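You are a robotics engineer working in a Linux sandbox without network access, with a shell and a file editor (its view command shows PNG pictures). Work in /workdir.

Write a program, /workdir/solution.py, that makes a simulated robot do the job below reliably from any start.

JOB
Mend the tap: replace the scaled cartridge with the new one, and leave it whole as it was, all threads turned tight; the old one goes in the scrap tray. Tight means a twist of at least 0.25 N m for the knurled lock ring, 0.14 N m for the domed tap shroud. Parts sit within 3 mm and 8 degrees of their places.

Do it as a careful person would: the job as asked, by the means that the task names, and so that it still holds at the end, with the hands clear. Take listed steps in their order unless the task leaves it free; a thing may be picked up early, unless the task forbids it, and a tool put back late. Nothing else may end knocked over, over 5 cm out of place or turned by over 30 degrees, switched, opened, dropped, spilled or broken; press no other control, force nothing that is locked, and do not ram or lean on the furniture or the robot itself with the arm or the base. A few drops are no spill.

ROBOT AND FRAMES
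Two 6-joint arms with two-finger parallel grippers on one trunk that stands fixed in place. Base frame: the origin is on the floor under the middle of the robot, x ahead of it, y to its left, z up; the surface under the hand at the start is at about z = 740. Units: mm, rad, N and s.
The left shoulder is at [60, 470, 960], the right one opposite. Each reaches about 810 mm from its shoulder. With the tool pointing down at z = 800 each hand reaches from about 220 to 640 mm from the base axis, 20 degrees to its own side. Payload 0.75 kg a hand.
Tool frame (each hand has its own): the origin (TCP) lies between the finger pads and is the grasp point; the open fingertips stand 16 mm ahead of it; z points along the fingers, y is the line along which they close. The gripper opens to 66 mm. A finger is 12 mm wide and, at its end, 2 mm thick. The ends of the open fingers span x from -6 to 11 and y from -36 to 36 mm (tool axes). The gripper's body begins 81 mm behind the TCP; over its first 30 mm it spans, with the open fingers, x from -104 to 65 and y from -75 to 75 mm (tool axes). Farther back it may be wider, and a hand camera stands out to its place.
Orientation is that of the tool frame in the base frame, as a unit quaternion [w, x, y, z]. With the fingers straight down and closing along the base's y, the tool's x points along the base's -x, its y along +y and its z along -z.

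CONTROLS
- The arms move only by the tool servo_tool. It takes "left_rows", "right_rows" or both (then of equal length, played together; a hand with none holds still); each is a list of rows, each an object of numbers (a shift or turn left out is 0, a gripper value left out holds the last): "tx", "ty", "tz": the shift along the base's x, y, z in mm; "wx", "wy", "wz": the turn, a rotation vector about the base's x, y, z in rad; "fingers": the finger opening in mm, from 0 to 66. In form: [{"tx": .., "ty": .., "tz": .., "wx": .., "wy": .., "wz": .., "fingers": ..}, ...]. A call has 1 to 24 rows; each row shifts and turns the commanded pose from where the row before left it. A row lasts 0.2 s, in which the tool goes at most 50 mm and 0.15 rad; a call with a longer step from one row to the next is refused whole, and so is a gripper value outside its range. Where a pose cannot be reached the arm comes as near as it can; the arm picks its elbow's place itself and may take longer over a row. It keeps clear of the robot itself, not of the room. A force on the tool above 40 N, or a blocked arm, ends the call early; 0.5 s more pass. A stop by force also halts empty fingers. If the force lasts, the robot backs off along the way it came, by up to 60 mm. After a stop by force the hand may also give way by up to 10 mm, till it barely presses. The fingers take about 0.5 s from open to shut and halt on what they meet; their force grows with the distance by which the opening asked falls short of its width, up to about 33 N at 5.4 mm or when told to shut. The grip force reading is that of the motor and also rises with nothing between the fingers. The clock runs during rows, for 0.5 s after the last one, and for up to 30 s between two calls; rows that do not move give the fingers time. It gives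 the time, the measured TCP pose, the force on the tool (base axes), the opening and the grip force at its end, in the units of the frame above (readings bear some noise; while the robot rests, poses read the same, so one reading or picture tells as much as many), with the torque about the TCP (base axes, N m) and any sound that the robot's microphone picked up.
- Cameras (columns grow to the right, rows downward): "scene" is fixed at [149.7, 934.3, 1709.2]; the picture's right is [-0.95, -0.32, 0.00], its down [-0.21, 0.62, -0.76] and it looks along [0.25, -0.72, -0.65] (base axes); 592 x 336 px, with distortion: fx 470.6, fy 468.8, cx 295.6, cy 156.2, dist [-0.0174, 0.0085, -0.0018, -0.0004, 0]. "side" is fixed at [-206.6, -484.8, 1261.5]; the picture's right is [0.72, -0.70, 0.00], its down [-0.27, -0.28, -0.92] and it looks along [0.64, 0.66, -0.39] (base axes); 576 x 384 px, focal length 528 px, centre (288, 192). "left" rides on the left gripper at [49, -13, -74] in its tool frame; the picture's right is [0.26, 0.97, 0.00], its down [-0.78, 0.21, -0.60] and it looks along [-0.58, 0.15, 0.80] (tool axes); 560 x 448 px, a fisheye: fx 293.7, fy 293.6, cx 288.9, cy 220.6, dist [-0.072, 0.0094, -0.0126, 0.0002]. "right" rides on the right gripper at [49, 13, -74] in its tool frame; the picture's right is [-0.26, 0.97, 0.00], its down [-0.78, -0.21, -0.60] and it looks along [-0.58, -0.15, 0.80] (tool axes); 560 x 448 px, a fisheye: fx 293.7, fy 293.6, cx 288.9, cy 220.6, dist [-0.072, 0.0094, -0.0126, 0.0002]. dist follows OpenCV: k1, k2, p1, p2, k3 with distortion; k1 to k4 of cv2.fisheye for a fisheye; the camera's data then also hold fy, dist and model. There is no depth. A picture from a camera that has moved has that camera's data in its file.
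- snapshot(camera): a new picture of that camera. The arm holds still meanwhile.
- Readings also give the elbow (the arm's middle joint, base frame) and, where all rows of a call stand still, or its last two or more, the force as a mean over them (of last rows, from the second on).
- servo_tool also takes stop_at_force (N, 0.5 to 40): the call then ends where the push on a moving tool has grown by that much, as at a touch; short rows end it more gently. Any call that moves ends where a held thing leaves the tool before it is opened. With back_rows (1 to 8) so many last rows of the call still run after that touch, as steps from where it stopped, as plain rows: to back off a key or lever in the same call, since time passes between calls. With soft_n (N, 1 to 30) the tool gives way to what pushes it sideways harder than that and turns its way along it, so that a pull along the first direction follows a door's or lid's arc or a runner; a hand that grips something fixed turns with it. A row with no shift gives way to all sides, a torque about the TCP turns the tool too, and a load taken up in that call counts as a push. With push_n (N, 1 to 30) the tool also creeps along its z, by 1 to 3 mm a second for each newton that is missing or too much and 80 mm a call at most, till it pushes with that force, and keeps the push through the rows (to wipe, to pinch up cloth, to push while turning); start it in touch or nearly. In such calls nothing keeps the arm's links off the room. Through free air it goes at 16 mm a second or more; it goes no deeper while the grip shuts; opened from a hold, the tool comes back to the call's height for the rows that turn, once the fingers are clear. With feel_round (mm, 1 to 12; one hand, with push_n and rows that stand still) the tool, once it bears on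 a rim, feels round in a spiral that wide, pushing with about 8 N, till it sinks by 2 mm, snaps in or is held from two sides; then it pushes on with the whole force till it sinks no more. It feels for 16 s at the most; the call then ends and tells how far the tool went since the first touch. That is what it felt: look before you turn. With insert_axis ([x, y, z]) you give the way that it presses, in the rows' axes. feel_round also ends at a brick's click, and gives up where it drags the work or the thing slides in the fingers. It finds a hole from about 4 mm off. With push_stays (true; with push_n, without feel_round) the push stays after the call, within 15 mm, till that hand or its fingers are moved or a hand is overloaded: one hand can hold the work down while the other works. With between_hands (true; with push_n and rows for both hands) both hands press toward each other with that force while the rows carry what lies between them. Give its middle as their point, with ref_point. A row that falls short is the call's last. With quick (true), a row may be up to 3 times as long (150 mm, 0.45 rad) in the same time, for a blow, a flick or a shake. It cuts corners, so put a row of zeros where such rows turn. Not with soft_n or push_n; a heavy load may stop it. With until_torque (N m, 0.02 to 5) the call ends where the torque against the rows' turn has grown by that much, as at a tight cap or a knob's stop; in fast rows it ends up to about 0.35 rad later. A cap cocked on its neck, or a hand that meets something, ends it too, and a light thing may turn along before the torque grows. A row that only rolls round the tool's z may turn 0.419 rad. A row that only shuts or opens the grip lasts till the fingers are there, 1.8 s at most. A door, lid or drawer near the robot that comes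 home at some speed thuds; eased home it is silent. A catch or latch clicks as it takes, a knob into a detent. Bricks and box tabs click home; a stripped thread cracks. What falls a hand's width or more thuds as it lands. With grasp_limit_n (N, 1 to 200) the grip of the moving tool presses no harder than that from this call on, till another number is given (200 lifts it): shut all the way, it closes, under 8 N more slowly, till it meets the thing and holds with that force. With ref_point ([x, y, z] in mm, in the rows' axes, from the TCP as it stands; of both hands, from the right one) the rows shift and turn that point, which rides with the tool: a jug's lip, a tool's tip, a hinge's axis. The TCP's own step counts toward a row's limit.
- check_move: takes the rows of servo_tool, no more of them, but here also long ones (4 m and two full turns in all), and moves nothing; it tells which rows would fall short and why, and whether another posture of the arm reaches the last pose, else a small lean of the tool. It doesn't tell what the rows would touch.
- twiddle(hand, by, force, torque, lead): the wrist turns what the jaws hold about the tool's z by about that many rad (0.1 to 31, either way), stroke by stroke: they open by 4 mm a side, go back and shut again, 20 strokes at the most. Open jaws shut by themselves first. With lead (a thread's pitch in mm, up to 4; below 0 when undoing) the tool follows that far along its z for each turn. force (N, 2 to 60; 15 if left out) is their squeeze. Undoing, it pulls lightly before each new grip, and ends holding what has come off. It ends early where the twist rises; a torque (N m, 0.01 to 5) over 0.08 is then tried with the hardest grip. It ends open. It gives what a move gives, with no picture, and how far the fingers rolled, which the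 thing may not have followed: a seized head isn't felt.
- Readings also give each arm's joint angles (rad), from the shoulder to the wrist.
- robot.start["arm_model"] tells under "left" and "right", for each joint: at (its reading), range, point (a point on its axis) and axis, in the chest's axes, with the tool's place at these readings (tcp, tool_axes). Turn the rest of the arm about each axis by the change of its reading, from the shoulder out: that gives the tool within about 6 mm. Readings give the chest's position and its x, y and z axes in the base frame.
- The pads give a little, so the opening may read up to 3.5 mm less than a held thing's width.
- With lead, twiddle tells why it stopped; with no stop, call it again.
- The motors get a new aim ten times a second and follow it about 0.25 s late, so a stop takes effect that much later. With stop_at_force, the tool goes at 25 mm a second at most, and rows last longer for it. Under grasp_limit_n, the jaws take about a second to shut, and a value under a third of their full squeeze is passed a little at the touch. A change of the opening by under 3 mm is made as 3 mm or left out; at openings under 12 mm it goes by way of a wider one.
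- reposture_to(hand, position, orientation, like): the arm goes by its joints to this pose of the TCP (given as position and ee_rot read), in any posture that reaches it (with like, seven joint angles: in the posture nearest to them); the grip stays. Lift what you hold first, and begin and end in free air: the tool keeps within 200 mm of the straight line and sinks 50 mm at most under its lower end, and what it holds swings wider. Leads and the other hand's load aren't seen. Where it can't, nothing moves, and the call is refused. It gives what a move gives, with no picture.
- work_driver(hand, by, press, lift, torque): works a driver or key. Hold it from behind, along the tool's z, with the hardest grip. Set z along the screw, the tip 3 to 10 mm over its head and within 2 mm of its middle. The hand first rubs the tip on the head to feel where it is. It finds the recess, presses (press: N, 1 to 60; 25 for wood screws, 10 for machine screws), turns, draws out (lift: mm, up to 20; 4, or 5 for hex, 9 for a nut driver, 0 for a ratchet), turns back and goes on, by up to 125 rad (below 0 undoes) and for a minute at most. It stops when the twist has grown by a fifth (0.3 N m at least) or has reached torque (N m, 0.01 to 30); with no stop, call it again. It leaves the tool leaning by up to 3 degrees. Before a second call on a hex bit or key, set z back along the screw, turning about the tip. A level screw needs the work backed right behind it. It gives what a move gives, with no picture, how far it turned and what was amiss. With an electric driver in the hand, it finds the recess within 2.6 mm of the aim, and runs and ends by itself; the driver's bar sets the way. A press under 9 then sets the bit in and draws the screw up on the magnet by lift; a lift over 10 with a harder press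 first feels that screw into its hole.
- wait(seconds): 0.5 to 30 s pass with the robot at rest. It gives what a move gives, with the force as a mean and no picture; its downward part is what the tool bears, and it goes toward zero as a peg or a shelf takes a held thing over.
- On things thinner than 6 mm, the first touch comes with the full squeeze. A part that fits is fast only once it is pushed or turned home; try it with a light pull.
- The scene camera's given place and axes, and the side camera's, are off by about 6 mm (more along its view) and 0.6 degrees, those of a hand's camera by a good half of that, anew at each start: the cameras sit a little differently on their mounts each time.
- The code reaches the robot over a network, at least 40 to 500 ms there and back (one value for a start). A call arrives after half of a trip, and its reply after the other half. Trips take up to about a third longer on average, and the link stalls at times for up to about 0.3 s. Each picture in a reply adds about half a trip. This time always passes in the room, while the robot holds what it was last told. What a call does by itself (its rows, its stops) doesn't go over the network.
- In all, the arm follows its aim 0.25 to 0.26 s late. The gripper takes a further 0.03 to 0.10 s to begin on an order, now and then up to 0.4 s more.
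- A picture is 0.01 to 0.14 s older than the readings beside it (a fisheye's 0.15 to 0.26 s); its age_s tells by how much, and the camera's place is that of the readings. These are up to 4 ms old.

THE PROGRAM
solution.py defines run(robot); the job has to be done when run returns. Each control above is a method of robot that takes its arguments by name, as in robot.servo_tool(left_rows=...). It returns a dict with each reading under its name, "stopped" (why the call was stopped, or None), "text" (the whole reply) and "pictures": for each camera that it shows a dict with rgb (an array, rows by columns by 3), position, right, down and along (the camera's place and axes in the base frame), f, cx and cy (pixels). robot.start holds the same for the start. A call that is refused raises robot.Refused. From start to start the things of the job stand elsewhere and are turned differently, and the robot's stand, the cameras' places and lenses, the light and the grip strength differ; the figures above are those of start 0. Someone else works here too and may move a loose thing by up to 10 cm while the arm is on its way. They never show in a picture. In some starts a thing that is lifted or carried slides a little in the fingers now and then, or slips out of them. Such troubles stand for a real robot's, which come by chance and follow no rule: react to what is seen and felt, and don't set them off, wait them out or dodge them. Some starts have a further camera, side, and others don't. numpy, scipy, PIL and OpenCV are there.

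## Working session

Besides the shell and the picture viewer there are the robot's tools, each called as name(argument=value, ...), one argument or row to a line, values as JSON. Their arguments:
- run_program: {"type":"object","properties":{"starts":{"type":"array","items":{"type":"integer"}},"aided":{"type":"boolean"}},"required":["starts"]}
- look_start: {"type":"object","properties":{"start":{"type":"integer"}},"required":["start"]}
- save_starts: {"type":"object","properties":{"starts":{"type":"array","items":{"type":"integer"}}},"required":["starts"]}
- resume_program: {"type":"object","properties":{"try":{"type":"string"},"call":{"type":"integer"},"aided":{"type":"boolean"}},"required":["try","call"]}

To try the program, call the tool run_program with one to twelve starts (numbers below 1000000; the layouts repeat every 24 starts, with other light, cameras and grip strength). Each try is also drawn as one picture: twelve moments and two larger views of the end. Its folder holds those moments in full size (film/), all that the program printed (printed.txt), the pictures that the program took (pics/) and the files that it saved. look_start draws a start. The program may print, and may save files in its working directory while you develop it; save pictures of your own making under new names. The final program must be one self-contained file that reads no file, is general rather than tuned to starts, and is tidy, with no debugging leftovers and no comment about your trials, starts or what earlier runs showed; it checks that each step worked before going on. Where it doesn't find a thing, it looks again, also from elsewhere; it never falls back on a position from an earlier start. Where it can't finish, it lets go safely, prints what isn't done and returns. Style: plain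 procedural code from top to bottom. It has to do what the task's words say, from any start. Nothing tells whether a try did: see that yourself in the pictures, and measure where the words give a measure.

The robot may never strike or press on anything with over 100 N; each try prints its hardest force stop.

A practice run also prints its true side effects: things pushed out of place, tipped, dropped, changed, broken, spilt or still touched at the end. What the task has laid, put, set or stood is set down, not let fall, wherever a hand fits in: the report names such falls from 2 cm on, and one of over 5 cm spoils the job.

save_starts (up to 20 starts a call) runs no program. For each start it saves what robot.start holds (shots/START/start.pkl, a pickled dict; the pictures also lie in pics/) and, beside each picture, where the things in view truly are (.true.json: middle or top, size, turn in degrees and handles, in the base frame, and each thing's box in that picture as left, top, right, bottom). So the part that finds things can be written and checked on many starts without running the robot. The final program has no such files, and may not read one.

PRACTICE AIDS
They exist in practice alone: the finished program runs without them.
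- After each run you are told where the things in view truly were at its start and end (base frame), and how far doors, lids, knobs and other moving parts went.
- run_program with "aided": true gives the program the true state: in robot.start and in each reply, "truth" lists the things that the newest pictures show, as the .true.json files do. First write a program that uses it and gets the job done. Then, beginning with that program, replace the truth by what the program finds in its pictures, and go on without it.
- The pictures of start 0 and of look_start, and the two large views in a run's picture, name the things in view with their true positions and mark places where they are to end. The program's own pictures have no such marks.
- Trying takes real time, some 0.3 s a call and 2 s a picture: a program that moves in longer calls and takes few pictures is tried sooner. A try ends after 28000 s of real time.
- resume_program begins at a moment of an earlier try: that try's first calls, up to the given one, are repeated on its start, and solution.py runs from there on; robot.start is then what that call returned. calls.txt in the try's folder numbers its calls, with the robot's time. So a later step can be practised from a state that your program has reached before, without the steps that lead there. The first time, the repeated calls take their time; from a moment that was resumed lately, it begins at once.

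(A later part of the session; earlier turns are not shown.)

```bash
cd /workdir; cat src/e_find.py src/f_handle.py
```

```text
# ---------------------------------------------------------------- keeping track of the parts
LOOKOUTS = {"left": [(400, 120, 0.3), (430, 130, 2.4), (420, 250, -1.2), (400, 450, 0.0), (450, 500, 1.6), (450, 450, -2.6)],
            "right": [(400, -100, -0.3), (430, -150, -2.4), (400, -350, 0.0), (430, -350, 2.4)]}


def convincing(part, fit):
    return fit.edges > part.least_edges and fit.colour > part.least_colour


def spin_spread(part):
    return 0.05 if len(part.boxes) else 1e-4


def locate(part, views, reach=12):
    """Measure anew where a resting part is. Tells whether it is still about there."""
    spread = [1.5, 1.5, 1e-3, 1e-4, 1e-4, spin_spread(part)] if tilt_of(part.R) < 0.01 else [1.5, 1.5, 0.7, 0.03, 0.03, 0.05]
    fit = best_fit(part, views, [(part.p + grid(reach, reach, 0), part.R)], spread)
    if convincing(part, fit):
        part.p, part.R = fit.p, fit.R
    return convincing(part, fit)


def inspect(target, distance):
    """Pictures of a point from up to three sides, by whichever hand gets there."""
    posts = obstacles()
    for hand, leans in product(HANDS, ([0.0], [0.0, 0.35, 0.6])):
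        poses = []
        for lean, roll in product(leans, (-2.1, 0.0, 2.1) if len(leans) == 1 else (-0.9, 0.9, 0.0)):
            R = hand_axes(hand, target, roll, lean)
            p = target - R[:, 2] * distance / np.cos(lean)
            p[2] = max(p[2], clear_height(hand, p, R, posts))
            if np.isfinite(strain(hand, p, R)) and all(roll != taken for taken, _, _ in poses):
                poses.append((roll, p, R))
        if len(poses) == 3:
            use(hand)
            set_fingers(hand, OPEN)
            views = []
            for _, p, R in sorted(poses, key=lambda pose: pose[0], reverse=bool(SIDE[hand] * joints(hand)[5] < 0)):
                travel(hand, p, R)
                views.append(look(hand))
            return views
    return []


def fit_spin(part, views, fit):
    """Find how a cartridge is turned: its square stem tells it finely, its lug which quarter it is."""
    guesses = [([fit.p], fit.R @ about_z(spin)) for spin in np.arange(0, np.pi / 2, 0.1)]
    fit = best_fit(part, views, guesses, [0.7, 0.7, 0.7, 0.02, 0.02, 0.06], fit.R, keep=2)
    quarters = [fit.R @ about_z(k * np.pi / 2) for k in range(4)]
    fit.R = max(quarters, key=lambda R: evidence(part, views, fit.p, R, 1)[0, 0])
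    return fit


def found_near(part, xy, reach=24):
    """Look closely whether a part rests near a point, and note how."""
    views = inspect(at(xy, TABLE + 15), 95)
    if not views:
        return False
    fit = fit_resting(part, views, xy, reach + 25 * (part is LEVER))
    if part in (OLD, NEW):
        fit = fit_spin(part, views, fit)
    if not convincing(part, fit):
        return False
    if part in (WASHER, LIMIT) and fit.R[2, 2] < 0:
        fit.p, fit.R = fit.p + fit.R[:, 2] * part.height, fit.R @ turn([np.pi, 0, 0])
    floor = floor_under(fit.p)
    if tilt_of(fit.R) < 0.08 and abs(fit.p[2] - floor) < 3:
        fit.p, fit.R = at(middle_of(part, fit.p, fit.R), floor), about_z(bearing(fit.R[:, 0]))
    part.p, part.R = fit.p, fit.R
    part.place = "tray" if floor_under(middle_of(part, fit.p, fit.R)) == TRAY_FLOOR else "table"
    return True


def found_on_tap(part):
    """Look closely whether a part is on the tap, home or caught on its way there, and note how."""
    views = inspect(at(S.axis, part.entry + part.height), 45)
    heights = at(S.axis, part.seat) + np.outer(np.arange(0, 908 - part.seat, 1.5), UP)
    guesses = [(heights, about_z(S.yaw + np.pi))]
    guesses += [((heights[:, None] + grid(4, 4, 0, 4)).reshape(-1, 3), turn(heading(way) * tilt) @ about_z(S.yaw + np.pi))
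                for tilt in (0.2, 0.4) for way in np.arange(0, 6.2, np.pi / 4)]
    fit = best_fit(part, views, guesses, [1, 1, 1.5, 0.05, 0.05, spin_spread(part)])
    if part in (OLD, NEW):
        fit = fit_spin(part, views, fit)
    if convincing(part, fit):
        part.p, part.R, part.place = fit.p, fit.R, "tap"
    return convincing(part, fit)


def sightings(part, views, last):
    """The places at which pictures from above show a patch of a part's colour, the likeliest first."""
    centre, half, grain = np.array([450, 100]), 700, 4
    shares = [colour_plan(views, part.colour, centre, TABLE + z, half, grain) for z in (6, 22, 40)]
    score = np.max([ring_mean(share ** 2, 0, 20, grain) - ring_mean(share, 50, 70, grain) for share in shares], 0)
    cells = np.argwhere((score > 0.04) & (score == cv2.dilate(score, np.ones((13, 13)))))
    posts, found = obstacles(part), []
    for cell in cells:
        xy = cell * grain + centre - half
        if xy[0] > 200 and min(apart(xy, S.shoulder[hand]) for hand in HANDS) < 740:
            known = room(at(xy, TABLE)[None], posts) < 8 or floor_under(xy) > TABLE
            found.append((score[tuple(cell)] * (0.15 if known else 1) * np.exp(-apart(xy, last) / 500), xy))
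    return [xy for _, xy in sorted(found, key=lambda sighting: -sighting[0])]


def search(part):
    """Find a part that is not where it was: on the tap, near its last place, or anywhere on the table."""
    last, part.place, views, tried = middle_of(part, part.p, part.R), "lost", [], []
    if found_on_tap(part) if apart(last, S.axis) < 50 else last[2] < 830 and found_near(part, last):
        return
    for hand in HANDS:
        use(hand)
        set_fingers(hand, OPEN)
        move(hand, at(tool(hand)[0], max(880, tool(hand)[0][2])))
        for x, y, roll in LOOKOUTS[hand]:
            travel(hand, at((x, y), 1020), hand_axes(hand, (x, y), roll))
            views.append(look(hand))
        for xy in [xy for xy in sightings(part, views, last) if all(apart(xy, other) > 15 for other in tried)][:4]:
            tried.append(xy)
            if found_near(part, xy):
                return
    if not found_on_tap(part):
        raise Trouble("the %s cannot be found" % part.name)


# ---------------------------------------------------------------- handling parts
LEANS = (0.0, 0.2, -0.2, 0.35, -0.35, 0.5, -0.5, 0.6, -0.6, 0.7, -0.7, 0.8, 0.9)


def holds(part):
    """Where a resting part can be gripped: a point and the line along which the fingers close, in its frame, and the opening."""
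    if part is not LEVER:
        level = bearing(part.R[2]) + np.pi / 2
        return [(UP * part.hold, heading(level + angle), part.width) for angle in np.arange(0, 6.2, np.pi / 16)]
    angles = [np.pi / 2] if tilt_of(part.R) < 1.0 else [0.87, -0.87]
    ways = [(UP * part.hold, heading(angle), part.width) for angle in angles] + [(np.array([45, 0, 18]), UP, 7.0)]
    return [(point, side * line, width) for point, line, width in ways for side in (-1, 1)]


def opening_for(width):
    return min(OPEN, width + 22)


def grip_pose(part, point, R):
    """Where the TCP has to be to grip a part at this point of it, without the fingertips reaching below the part."""
    p = part.p + part.R @ point - R @ [0 if part.pitch else PAD_X - 1, 0, TIP - 8]
    lowest = part.p[2] + (part.hull @ part.R[2]).min()
    return p + UP * max(0, lowest + 0.7 - p[2] - (finger_tips(OPEN) @ R[2]).min())


def grip_axes(part, line, lean):
    y = part.R @ line
    z = turn(-y * lean) @ unit(y * y[2] - UP)
    return np.array([np.cross(y, z), y, z]).T


def grips(hand, part, lean):
    """The ways in which a hand can grip a resting part at this lean, the best first."""
    posts, found = obstacles(part), []
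    for point, line, width in holds(part):
        R = grip_axes(part, line, lean)
        p = grip_pose(part, point, R)
        if abs(R[2, 1]) < 0.5:
            cost = awkwardness(hand, p, R, hand_points(opening_for(width)), posts) + abs(lean) + 5 * abs(R[2, 1])
            found.append(SimpleNamespace(cost=cost, hand=hand, point=point, line=line, width=width, lean=lean,
                                         held=((part.p - p) @ R, R.T @ part.R)))
    return sorted((grip for grip in found if np.isfinite(grip.cost)), key=lambda grip: grip.cost)


def best_placing(hand, part, held, width, goal):
    """The best pose of a hand from which to leave what it holds at a goal: upright if that can be done, else lying."""
    offset, axes = held
    hull, posts = offset + part.hull @ axes.T, obstacles(part)
    points, middle = np.vstack([hand_points(opening_for(width)), hull]), middle_of(part, offset, axes)
    swing, best = unit(np.cross(UP, axes[:, 2])), SimpleNamespace(cost=np.inf)
    for lying, tipping in ((0, part.tipping), (1, 0.25)):
        angle = np.arccos(np.clip(-axes[2, 2], -1, 1)) - lying * np.pi / 2
        for tilt in np.arange(0, tipping + 0.01, 0.05):
            lean = angle - np.sign(angle) * tilt
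            level = DOWN @ turn(swing * lean)
            depth = -min((hull @ level[2]).min(), (finger_tips(opening_for(width)) @ level[2]).min() - 0.5)
            base = 8 * lying + 4 * tilt + abs(lean)
            if abs(lean) > 0.92 or base > best.cost or lying and depth + middle @ level[2] > part.radius + 10:
                continue
            for roll in np.arange(-2.8, 2.9, 0.2):
                R = about_z(outward(hand, goal) + roll) @ level
                p = at(goal - R @ middle, goal[2] + depth)
                cost = base + lying * abs(R @ axes[:, 2] @ heading(outward(hand, goal)))
                cost += awkwardness(hand, p, R, points, posts) if cost < best.cost else 0
                if cost < best.cost:
                    best = SimpleNamespace(cost=cost, p=p, R=R)
    return best


def close_on(hand, part, width):
    """Grip a part and note how it lies in the hand."""
    part.gripped = set_fingers(hand, 0, grasp_limit_n=part.squeeze)
    if abs(part.gripped - width) > 2.5:
        let_go(hand, width)
        raise Trouble("the fingers did not close on the %s" % part.name)
    p, R = tool(hand)
    part.held = ((part.p - p) @ R, R.T @ part.R)


def let_go(hand, width):
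    relax(hand)
    set_fingers(hand, opening_for(width))
    S.load[hand] = None


def in_hand(hand):
    """Check that a hand still has its load, and note where that is. A cartridge that slides is caught by its stem."""
    part, width = S.load[hand], width_of(hand)
    if part in (OLD, NEW) and 7 < width < 15 < part.gripped:
        part.held, part.gripped = (part.held[0] - part.held[1][:, 2] * 21, part.held[1]), width
    if abs(width - part.gripped) > 3:
        raise Trouble("the %s has slipped" % part.name)
    p, R = tool(hand)
    part.p, part.R = p + R @ part.held[0], R @ part.held[1]
    return part.p


def see_load(hand):
    """Measure how the load lies in the hand. Tells whether it was made out."""
    part, view = S.load[hand], look(hand)
    middle, (p, R) = middle_of(part, in_hand(hand), part.R), tool(hand)
    pitched = [turn(R[:, 1] * pitch) @ part.R for pitch in (0, -0.15, 0.15, -0.3, 0.3)]
    guesses = [(middle - axes[:, 2] * part.height / 2 + grid(8, 0, 14) @ R.T, axes) for axes in pitched]
    fit = best_fit(part, [view], guesses, [1.5, 0.6, 1.5, 0.015, 0.06, spin_spread(part)], R, keep=2)
    if convincing(part, fit):
        part.held = ((fit.p - p) @ R, R.T @ fit.R)
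        in_hand(hand)
    return convincing(part, fit)


def clear_of(part, p, R):
    """The place back along the tool's z at which the fingertips are clear of a part."""
    return p + R[:, 2] * (((part.p + part.hull @ part.R.T - p) @ R[:, 2]).min() - TIP - 18)


def pick_up(part, grip):
    hand = grip.hand
    use(hand)
    R = grip_axes(part, grip.line, grip.lean)
    travel(hand, clear_of(part, grip_pose(part, grip.point, R), R), R)
    set_fingers(hand, opening_for(grip.width))
    if not locate(part, [look(hand)]):
        raise Trouble("the %s is not where it was" % part.name)
    R = grip_axes(part, grip.line, grip.lean)
    p = grip_pose(part, grip.point, R)
    above = clear_of(part, p, R) + R[:, 2] * 8
    move(hand, above, R)
    trim(hand, above, R, across=1.5, along=3, angle=0.03)
    move(hand, p - R[:, 2] * 3, R, step=8)
    trim(hand, p, R)
    close_on(hand, part, grip.width)
    part.place, S.load[hand] = "hand", part


def placing_of(hand, goal):
    part = S.load[hand]
    placing = best_placing(hand, part, part.held, part.gripped, goal)
    if not np.isfinite(placing.cost):
        raise Trouble("the %s cannot be put down there" % part.name)
    return placing


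def set_down(hand, goal):
    """Lower the load till it rests at a goal, let go, and see how it has come to rest."""
    part = S.load[hand]
    placing = placing_of(hand, goal)
    travel(hand, placing.p + UP * 25, placing.R)
    see_load(hand)
    placing = placing_of(hand, goal)
    p, R = placing.p, placing.R
    if np.linalg.norm(turn_vector(R @ tool(hand)[1].T)) > 0.3:
        travel(hand, p + UP * 25, R)
    move(hand, p + UP * 10, R, step=8)
    trim(hand, p + UP * 8, R, across=2, along=2, angle=0.03)
    for push in (1, 3, 5, 7):
        before = in_hand(hand)[2]
        move(hand, p - UP * push, R, step=3, rest=2, free=False)
        if before - in_hand(hand)[2] < 0.4 or tool(hand)[0][2] < p[2] + 0.6:
            break
    let_go(hand, part.gripped)
    part.place = "tray" if goal[2] == TRAY_FLOOR else "table"
    move(hand, clear_of(part, p, R), R, step=12)
    stands = tilt_of(part.R) < 0.08
    if stands:
        part.p, part.R = at(part.p, goal[2]), about_z(bearing(part.R[:, 0]))
    if not (stands and locate(part, [look(hand)])):
        search(part)


def ferry(part, goals):
    """Carry a resting part to the first of these goals that a hand can bring it to, turning it as far upright as it can."""
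    plans = []
    for hand, lean in product(HANDS, LEANS):
        for grip, (rank, goal) in product(grips(hand, part, lean)[:2], enumerate(goals)):
            if grip.cost + 4 * rank < min([np.inf, *(plan[0] for plan in plans)]) and apart(goal, S.shoulder[hand]) < 740:
                plans.append((grip.cost + 4 * rank + best_placing(hand, part, grip.held, grip.width, goal).cost, grip, goal))
    cost, grip, goal = min(plans, key=lambda plan: plan[0], default=(np.inf, None, None))
    if not np.isfinite(cost):
        raise Trouble("no hand can take hold of the %s" % part.name)
    pick_up(part, grip)
    set_down(grip.hand, goal)
```

```bash
cd /workdir; cat src/g_job.py src/dev.py; cat build.sh
```

```text
# ---------------------------------------------------------------- work at the tap, all with the left hand
STROKE = 2.4          # the wrist rolls this far to either side when it turns a thread
TIGHT = {LOCK.name: 0.38, SHROUD.name: 0.26}     # N m beyond the wrist's own friction


def roll_left():
    """How far the left hand is rolled out of the plane of its arm."""
    return joints("left")[5]


def pose_for(part, z, axes):
    """The pose of the tool at which the held part is on the tap's axis, at this height and with these axes."""
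    R = axes @ part.held[1].T
    return at(S.axis, z) - R @ part.held[0], R


def reach_onto_tap(part, R):
    """Bring the open fingers round a part that is on the tap."""
    use("left")
    part.p, part.R = at(S.axis, part.p[2]), about_z(bearing(part.R[:, 0]))
    p = grip_pose(part, UP * part.hold, R)
    above = at(p, max(935, clear_of(part, p, R)[2]))
    travel("left", above, R)
    set_fingers("left", opening_for(part.width))
    trim("left", above, R, across=1.5, along=3, angle=0.03)
    move("left", p + UP * 2, R, step=12)


def grip_on_tap(part, R):
    trim("left", grip_pose(part, UP * part.hold, R), R)
    close_on("left", part, part.width)


def unscrew(part):
    """Turn a part anticlockwise, stroke by stroke and under a light pull, till it follows the pull."""
    R = hand_axes("left", S.axis, -STROKE)
    reach_onto_tap(part, R)
    for _ in range(8):
        grip_on_tap(part, R)
        p = tool("left")[0]
        move("left", p + UP * 7, step=4, rest=2, free=False)
        spin("left", 2 * STROKE, rest=2)
        if tool("left")[0][2] > p[2] + 2.5:
            move("left", p + UP * 16, step=4, rest=2, free=False)
            if tool("left")[0][2] > p[2] + 10:
                return
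        let_go("left", part.width)
        part.p[2] = min(part.p[2] + 0.76 * part.pitch, max(part.p[2], part.seat + 3 * part.pitch))
        spin("left", -2 * STROKE)
    raise Trouble("the %s does not come unscrewed" % part.name)


def draw_off(part):
    """Draw the gripped part straight up off the tap, pulling harder step by step."""
    axes = about_z(bearing((tool("left")[1] @ part.held[1])[:, 0]))
    for lift in (12, 20, 28, 36):
        z = in_hand("left")[2]
        move("left", *pose_for(part, min(z + lift, max(z, part.entry) + lift), axes), step=4, rest=2, free=False)
        if in_hand("left")[2] > part.entry + 3:
            move("left", *pose_for(part, max(918, part.p[2]), axes), step=12)
            return
    let_go("left", part.gripped)
    raise Trouble("the %s does not come off" % part.name)


def spots_for(part):
    """Where a part waits its turn. The old cartridge waits where the right hand can take it on to the tray."""
    return [staging_spot(part)] if part is OLD else [parking_spot(part), staging_spot(part)]


def take_off(part):
    if part.place != "tap":
        return
    if tilt_of(part.R) > 0.12 or apart(part.p, S.axis) > 3:
        return ferry(part, spots_for(part))
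    if part.pitch:
        unscrew(part)
    else:
        R = about_z(wrap(bearing(part.R[:, 0]), np.pi) if part is LEVER else S.yaw) @ DOWN
        reach_onto_tap(part, R)
        grip_on_tap(part, R)
    part.place, S.load["left"] = "hand", part
    draw_off(part)
    set_down("left", spots_for(part)[0])


def scrap(part):
    """Bring a part into the tray, which is first looked for again."""
    for _ in range(4):
        if part.place == "tray":
            return
        if part.place == "tap":
            take_off(part)
        see_tray()
        ferry(part, [at(S.tray, TRAY_FLOOR), staging_spot(part)])
    raise Trouble("the %s is not in the tray" % part.name)


def see_tray():
    use("right")
    views = []
    for x, y, roll in ((380, -130, -0.4), (400, -250, 0.5), (430, 0, -1.5)):
        travel("right", at((x, y), 1000), hand_axes("right", (x, y), roll))
        views.append(look("right"))
        found = find_tray(views)
        if found and len(views) > 1:
            S.tray, S.tray_yaw = found
            return
    raise Trouble("the scrap tray cannot be found")


def fitting_axes(part, held):
    """The axes that a held part is to have on the tap."""
    if part in (NEW, LEVER):
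        return about_z(S.yaw + np.pi)
    return about_z(bearing((hand_axes("left", S.axis, 0.7) @ held[1])[:, 0]))


def fetch(part):
    """Take a part straight from above, in a way that suits the tap. If need be, first stand it upright within reach."""
    for _ in range(5):
        if tilt_of(part.R) < 0.08 and grips("left", part, 0.0):
            if part is NEW and not found_near(part, part.p, 9):
                raise Trouble("the %s is not where it was" % part.name)
            choices = []
            for grip in grips("left", part, 0.0):
                R = fitting_axes(part, grip.held) @ grip.held[1].T
                choices.append((grip.cost + 2 * strain("left", at(S.axis, 930), R), grip))
            cost, grip = min(choices, key=lambda choice: choice[0], default=(np.inf, None))
            if np.isfinite(cost):
                return pick_up(part, grip)
        ferry(part, spots_for(part))
    raise Trouble("the %s cannot be stood upright" % part.name)


def line_up(part, nudge):
    """Hold a part just over where it starts to fit, as it is seen to lie in the hand. Gives the pose for its seat."""
    for z, across in ((912, 1.5), (part.entry + 5, 0.6)):
        p, R = pose_for(part, max(z, part.entry + 5), fitting_axes(part, part.held))
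        move("left", p, R, step=8)
        trim("left", p, R, part.held[0], across=across, along=2)
        if not see_load("left"):
            raise Trouble("the %s cannot be made out in the hand" % part.name)
    p, R = pose_for(part, part.seat, fitting_axes(part, part.held))
    p = p + at(nudge, 0)
    trim("left", p + UP * (part.entry + 5 - part.seat), R, part.held[0], along=2)
    return p, R


def sink(part, p, R):
    """Lower a lined-up part onto the tap with a light push. Tells whether it went down as far as it should."""
    move("left", p + UP * (part.entry - 10 - part.seat), R, step=3, rest=2, free=False)
    if in_hand("left")[2] > part.entry - 3:
        return False
    resting = 3 * part.pitch
    for push, wiggle in ((3, 0), (9, 0), (15, 0), (15, 0.07), (15, -0.07), (21, 0), (27, 0))[:7 if part is NEW else 2]:
        move("left", p + UP * (resting - push), about_z(wiggle) @ R, step=4, rest=2, free=False)
        if in_hand("left")[2] < part.seat + resting + 0.7 and push > 3:
            break
    return part.p[2] < part.seat + resting + (6 if part is LEVER else 3)


def lower_onto_tap(part):
    travel("left", *pose_for(part, 918, fitting_axes(part, part.held)))
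    for nudge in ((0, 0), (0, 0), (1.2, 0), (-1.2, 0), (0, 1.2), (0, -1.2)):
        if sink(part, *line_up(part, nudge)):
            let_go("left", part.gripped)
            part.p, part.R, part.place = at(S.axis, part.seat + 3 * part.pitch), fitting_axes(part, part.held), "tap"
            return
        draw_off(part)
    raise Trouble("the %s does not go onto the tap" % part.name)


def screw_on(part):
    """Turn a part clockwise, stroke by stroke and at first under a light push, till it is tight."""
    R = hand_axes("left", S.axis, STROKE)
    turned, idle = 0.0, []
    for _ in range(8):
        spin("left", STROKE - roll_left())
        grip_on_tap(part, R)
        if turned < 7:
            move("left", tool("left")[0] - UP * 5, step=3, free=False)
        start = roll_left()
        while roll_left() > 0.3 - STROKE:
            if not spin("left", -min(1.3, roll_left() + STROKE), step=0.06, rest=2, until_torque=0.15):
                idle.append(S.reading["left_moment"][2])
                continue
            friction = np.clip(np.median(idle) if idle else 0.15, 0.05, 0.25)
            for _ in range(12):
                if S.reading["left_moment"][2] - friction > TIGHT[part.name]:
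                    return let_go("left", part.width)
                spin("left", -0.03 * part.pitch, step=0.02, rest=2)
        turned += start - roll_left()
        let_go("left", part.width)
        part.p[2] = max(part.seat, part.p[2] - part.pitch * (start - roll_left()) / (2 * np.pi))
    raise Trouble("the %s does not come tight" % part.name)


def press_home(part):
    """Press on the top of a part with the shut fingertips, till it clicks or bears about 35 N."""
    R = about_z(S.yaw) @ DOWN
    p = at(S.axis, part.seat + part.height + TIP) - R @ [PAD_X, 0, 0]
    travel("left", p + UP * 30, R)
    set_fingers("left", 0, grasp_limit_n=15)
    trim("left", p + UP * 20, R)
    for depth in range(0, 44, 6):
        if move("left", p - UP * depth, R, step=3, rest=2, free=False) or "snap" in S.reading["text"]:
            break
    relax("left")
    move("left", p + UP * 30, R, step=12)


def sits(part, slack=2.2):
    """Whether a part was last seen straight on the tap, the right way round and no more than this above its seat."""
    turned = abs(wrap(bearing(part.R[:, 0]) - S.yaw - np.pi)) if part is LEVER else 0
    return (part.place == "tap" and part.p[2] < part.seat + slack and apart(part.p, S.axis) < 2.2
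            and tilt_of(part.R) < 0.1 and turned < 0.12)


def put_on(part):
    if not sits(part, 2.2 + 3 * part.pitch + 4 * (part is LEVER)):
        take_off(part)
        fetch(part)
        lower_onto_tap(part)
    elif part.pitch:
        reach_onto_tap(part, hand_axes("left", S.axis, STROKE))
    if part.pitch:
        screw_on(part)
    move("left", clear_of(part, *tool("left")), step=15)
    if part is LEVER:
        press_home(part)
    if not found_on_tap(part):
        raise Trouble("the %s is not on the tap" % part.name)
    if not sits(part):
        take_off(part)
        raise Trouble("the %s did not sit right" % part.name)


# ---------------------------------------------------------------- the job
def survey_poses(hand, rows):
    side = -SIDE[hand]
    return [(np.array([x, side * y, z], float), hand_axes(hand, (x, side * y), side * roll, lean)) for x, y, z, roll, lean in rows]


def get_bearings():
    """Measure both arms, and find the tap, the tray and the new cartridge."""
    for hand in HANDS:
        set_fingers(hand, OPEN)
    move("right", HOME["right"], hand_axes("right", HOME["right"]))
    overview = [(380, 260, 1050, 0.3, 0), (380, 170, 1050, 0.3, 0), (400, 70, 1030, 0.1, 0.1), (430, 140, 1000, -0.7, 0)]
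    survey("left", survey_poses("left", overview))
    block = find_block(S.views)
    survey("left", survey_poses("left", [(*block, 965, roll, 0) for roll in (-0.5, 0.7, 2.0)]
                                + [(420, 330, 960, 1.0, 0), (370, 400, 880, 0, 0), (400, 440, 880, -1.2, 0.25)]))
    finish_survey("left")
    S.axis, yaw = find_tap(S.views, find_block(S.views[:4]))
    S.yaw = max((yaw, yaw + np.pi), key=lambda yaw: evidence(LEVER, S.views[4:7], at(S.axis, LEVER.seat), about_z(yaw + np.pi), 2)[0, 0])
    move("left", HOME["left"], hand_axes("left", HOME["left"]))
    survey("right", survey_poses("right", [(360, 170, 1040, 0.3, 0), (380, 70, 1030, 0.1, 0.1), (430, 140, 1000, -0.7, 0),
                                           (430, 120, 950, 0.8, 0), (440, 130, 950, 2.0, 0), (440, 110, 900, 0, 0.3),
                                           (360, 100, 880, -0.3, 0), (380, 300, 880, -1.2, 0.25)]))
    finish_survey("right")
    move("right", HOME["right"], hand_axes("right", HOME["right"]))
    S.tray, S.tray_yaw = find_tray(S.views)
    for part in PARTS:
        part.p, part.R, part.place = at(S.axis, part.seat), about_z(S.yaw + np.pi), "tap"
    NEW.place = "lost"
    NEW.p = at(sightings(NEW, S.views, S.axis)[0], TABLE)
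    search(NEW)


def free_hand(hand):
    """Put down whatever a hand still holds, or else open it, and draw it back."""
    relax(hand)
    part, (p, R) = S.load[hand], tool(hand)
    at_tap = apart(p, S.axis) < 30 and p[2] < 975
    if part is not None and width_of(hand) > 3 and (not at_tap or abs(width_of(hand) - part.gripped) < 3):
        part.gripped = width_of(hand)
        if at_tap:
            draw_off(part)
        set_down(hand, spots_for(part)[0] if hand == "left" else staging_spot(part))
    else:
        if part is not None:
            part.p, part.place = p + R @ part.held[0], "lost"
        let_go(hand, width_of(hand) if part is None else part.gripped)
        move(hand, p - R[:, 2] * np.clip(1000 - p[2], 0, 70), R, step=12, free=False)


def persist(step, part):
    """Do a step; after a mishap free the hand, find the part again, and go on from how things then stand."""
    trouble = None
    for _ in range(7):
        try:
            if trouble:
                free_hand(S.working)
                search(part)
            return step(part)
        except Trouble as new:
            trouble = new
            print("Trying again: %s." % trouble)
    raise trouble


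def run(robot):
    steps = [(take_off, part) for part in [*STACK[::-1], OLD]] + [(scrap, OLD)] + [(put_on, part) for part in [NEW, *STACK]]
    begin(robot)
    try:
        get_bearings()
        while steps:
            persist(*steps[0])
            steps.pop(0)
        print("The tap is mended.")
    except Trouble as trouble:
        print("Giving up: %s." % trouble)
        free_hand(S.working)
    stow(S.working)


# ---- development helpers
import pickle, os, time, sys, builtins, traceback
np.set_printoptions(suppress=True,precision=2,linewidth=200)
LOG=[]; VIEWS=[]; DEPTH=[0]
def print(*a):
    t=' '.join(map(str,a))
    if hasattr(S,'robot'): open('full.txt','a').write(' '*DEPTH[0]+t+'\n')
    if not hasattr(S,'robot') or '!!' in t or t.startswith(('Trying','Giving','The tap','Not')): builtins.print((('#%d '%S.robot.n) if hasattr(S,'robot') else '')+t[:(200 if hasattr(S,'robot') else 2000)])
class Rec:
    def __init__(s,robot,n0=0):
        s.r=robot; s.start=robot.start; s.Refused=robot.Refused; s.n=n0; s.truth={t['name']:t for t in robot.start.get('truth',[]) or [] if 'centre' in t}; s.fresh=set()
    def __getattr__(s,n):
        def f(**k):
            r=getattr(s.r,n)(**k); s.n+=1
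            LOG.append((s.n,n,k,{a:b for a,b in r.items() if a!='pictures'}))
            x=extra(r)
            if x and ('heard' in x or 'stop' in x or 'left the' in x) and 'until_torque' not in k: print('   ~#%d'%s.n,x[:160])
            if r.get('truth'): s.fresh=set()
            for t in r.get('truth',[]) or []:
                if 'centre' in t: s.truth[t['name']]=t; s.fresh.add(t['name'])
            return r
        return f
def slim(v):
    d=dict(vars(v)); d.pop('rgb',None); d.pop('bare',None); d.pop('maps',None); d['picture']=dict(d['picture']); return d
def fat(d):
    v=make_view(d['picture'],d['p'],d['R']); vars(v).update(d); return v
_look=look
def look(hand):
    v=_look(hand); f=sys._getframe(1); v.tag=f.f_code.co_name; names=[]
    while f: 
        if 'part' in f.f_locals and hasattr(f.f_locals['part'],'name'): names.append(f.f_locals['part'].name)
        f=f.f_back
    v.part=names[0] if names else ''; v.tag+=' '+v.part; v.i=len(VIEWS)
    v.n=S.robot.n; v.tool=tool(hand); v.truth=dict(S.robot.truth); v.parts={p.name:(p.p.copy(),p.R.copy(),p.place,getattr(p,'held',None)) for p in PARTS if hasattr(p,'p')}; VIEWS.append(slim(v)); return v
def checkpoint(name):
    d={k:v for k,v in vars(S).items() if k not in('robot','views','ties','reading','parts')}
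    d['load']={h:(p.name if p else None) for h,p in getattr(S,'load',{}).items()}; d['parts']=[{k:v for k,v in vars(p).items() if k in('p','R','place','held','gripped')} for p in PARTS]; d['truth']=dict(S.robot.truth)
    d.pop('chart')
    if not os.path.exists('base.pkl'): pickle.dump((S.chart,[slim(v) for v in S.views]),open('base.pkl','wb'))
    pickle.dump((S.robot.n,d),open('ck_%s.pkl'%name,'wb')); print('CK',name,S.robot.n)
def loadck(path):
    c=pickle.load(open(path,'rb')); vars(S).update(c[1]); S.ties={'left':[],'right':[]}
    S.chart,views=pickle.load(open(os.path.dirname(path)+'/base.pkl','rb'))
    for p,d in zip(PARTS,S.parts):
        for k in ('p','R','place','held','gripped'):
            if k in d: setattr(p,k,d[k])
    S.load={h:([p for p in PARTS if p.name==n][0] if n else None) for h,n in S.load.items()}
    if not hasattr(S,'working'): S.working='left'
    S.views=[fat(v) for v in views]; return c[0]
def restore(robot,path):
    n=loadck(path); S.robot=Rec(robot,n); S.reading=robot.start; S.robot.truth=S.truth
    if 'left_position' not in S.reading: S.reading=S.robot.wait(seconds=0.5)
def dump():
    pickle.dump(LOG,open('log.pkl','wb')); pickle.dump(VIEWS,open('views.pkl','wb')); pickle.dump(FITS,open('fits.pkl','wb'))
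def show(tag,h='left'):
    r=S.reading; p,R=tool(h)
    print('%s #%d'%(tag,S.robot.n),'p',p.round(1),'tilt',np.degrees(R[:2,2]).round(1),'yaw %.1f'%np.degrees(bearing(-R[:,0])),'F',r[h+'_ft_force'],'M',r[h+'_moment'],'w',r[h+'_grip_width'],r[h+'_gripper_force'],extra(r))
def extra(r):
    return ' | '.join(l for l in r.get('text','').split('\n') if not l.startswith(('time','left_','right_','chest','left joints','right joints','truth')))[:300]
def truth_of(part):
    """true middle (in the calibrated frame), spin bearing, tilt (deg)"""
    t=[t for t in S.robot.truth.values() if part.name in t['name']]
    if not t or t[0]['name'] not in S.robot.fresh: return None
    t=t[0]; c=np.array(t['centre'],float); yaw=np.radians(t['yaw'])
    if t['tilt']<10:
        if part in(OLD,NEW): c=c-1.5*heading(yaw-np.pi/2)
        if part is LEVER: c=c-36*heading(yaw-np.pi/2)
    ta=min([(470,135),(520,135),(470,85)],key=lambda a:apart(a,S.axis))
    return at(S.axis,0)+about_z(S.yaw)@(c-[*ta,0]),yaw-np.pi/2+S.yaw,t['tilt']
FITS=[]; LAST=[None]
_convincing=convincing
def convincing(part,fit):
    ok=_convincing(part,fit); who=sys._getframe(1).f_code.co_name
    if hasattr(S,'robot') and LAST[0] is not fit:
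        LAST[0]=fit; m=middle_of(part,fit.p,fit.R); t=truth_of(part); cmp=''
        if t: cmp='| true d %s tilt %s'%((t[0]-m).round(1),t[2])+(' dyaw %.0f'%np.degrees(wrap(t[1]-bearing(fit.R[:,0]))) if len(part.boxes) and t[2]<10 else '')
        print('fit',who,part.name,'v%d'%(len(VIEWS)-1),'OK' if ok else 'NO','e %.2f c %.2f'%(fit.edges,fit.colour),'mid',m.round(1),'tilt %.1f'%np.degrees(tilt_of(fit.R)),'moved',(m-middle_of(part,part.p,part.R)).round(1),cmp)
        FITS.append((who,part.name,len(VIEWS)-1,ok,fit.p.copy(),fit.R.copy(),fit.edges,fit.colour,t))
    return ok
def brief(x):
    if hasattr(x,'name'): return x.name
    if hasattr(x,'lean'): return '%s lean %.2f cost %.1f'%(x.hand,x.lean,x.cost)
    if isinstance(x,np.ndarray): return str(x.round(0)) if x.size<4 else 'R'
    if isinstance(x,(list,tuple)): return '['+' '.join(map(brief,x))+']'
    return getattr(x,'__name__',str(x))
def traced(name):
    f=globals()[name]
    def g(*a,**k):
        if not hasattr(S,'robot'): return f(*a,**k)
        print('%s(%s) #%d'%(name,', '.join(map(brief,a)),S.robot.n)); DEPTH[0]+=1
        try:
            r=f(*a,**k)
            if name in('sink',): print('->',r,'z-seat %.1f'%(a[0].p[2]-a[0].seat))
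            return r
        finally: DEPTH[0]-=1
    g.__name__=name; globals()[name]=g
for _n in 'take_off scrap put_on ferry pick_up set_down search found_near unscrew draw_off sink screw_on press_home free_hand'.split(): traced(_n)
_persist=persist; NSTEP=[0]
def persist(step,part):
    checkpoint('s%d'%NSTEP[0]); NSTEP[0]+=1; return _persist(step,part)
_run=run
def guarded(f):
    t=time.process_time()
    try: f()
    except Trouble as e: print('!! TROUBLE',e)
    except Exception:
        builtins.print(traceback.format_exc()[-900:])
    finally:
        print('cpu %.0f calls %d views %d'%(time.process_time()-t,S.robot.n,len(VIEWS))); dump()
def run(robot): guarded(lambda:_run(Rec(robot)))
STEPS=[(take_off, part) for part in [*STACK[::-1], OLD]] + [(scrap, OLD)] + [(put_on, part) for part in [NEW, *STACK]]
def resume(robot,run,k,last=13):
    restore(robot,'/workdir/runs/%s/ck_s%d.pkl'%(run,k)); NSTEP[0]=k
    def f():
        for s in STEPS[k:last]: persist(*s)
        stow(S.working)
    guarded(f)
#!/bin/bash
# usage: build.sh experiment.py  (dev build);  build.sh final
cd /workdir/src; cat a_arm.py <(echo; echo) b_cam.py <(echo) bz_parts.py c_see.py c2_fit.py d_room.py e_find.py f_handle.py g_job.py > ../tmp/clean.py
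cat ../tmp/clean.py dev.py <(echo) > ../tmp/sol.py
if [ "$1" = final ]; then cp ../tmp/clean.py ../solution.py; else cat ../tmp/sol.py ${1:+../$1} > ../solution.py; fi
```

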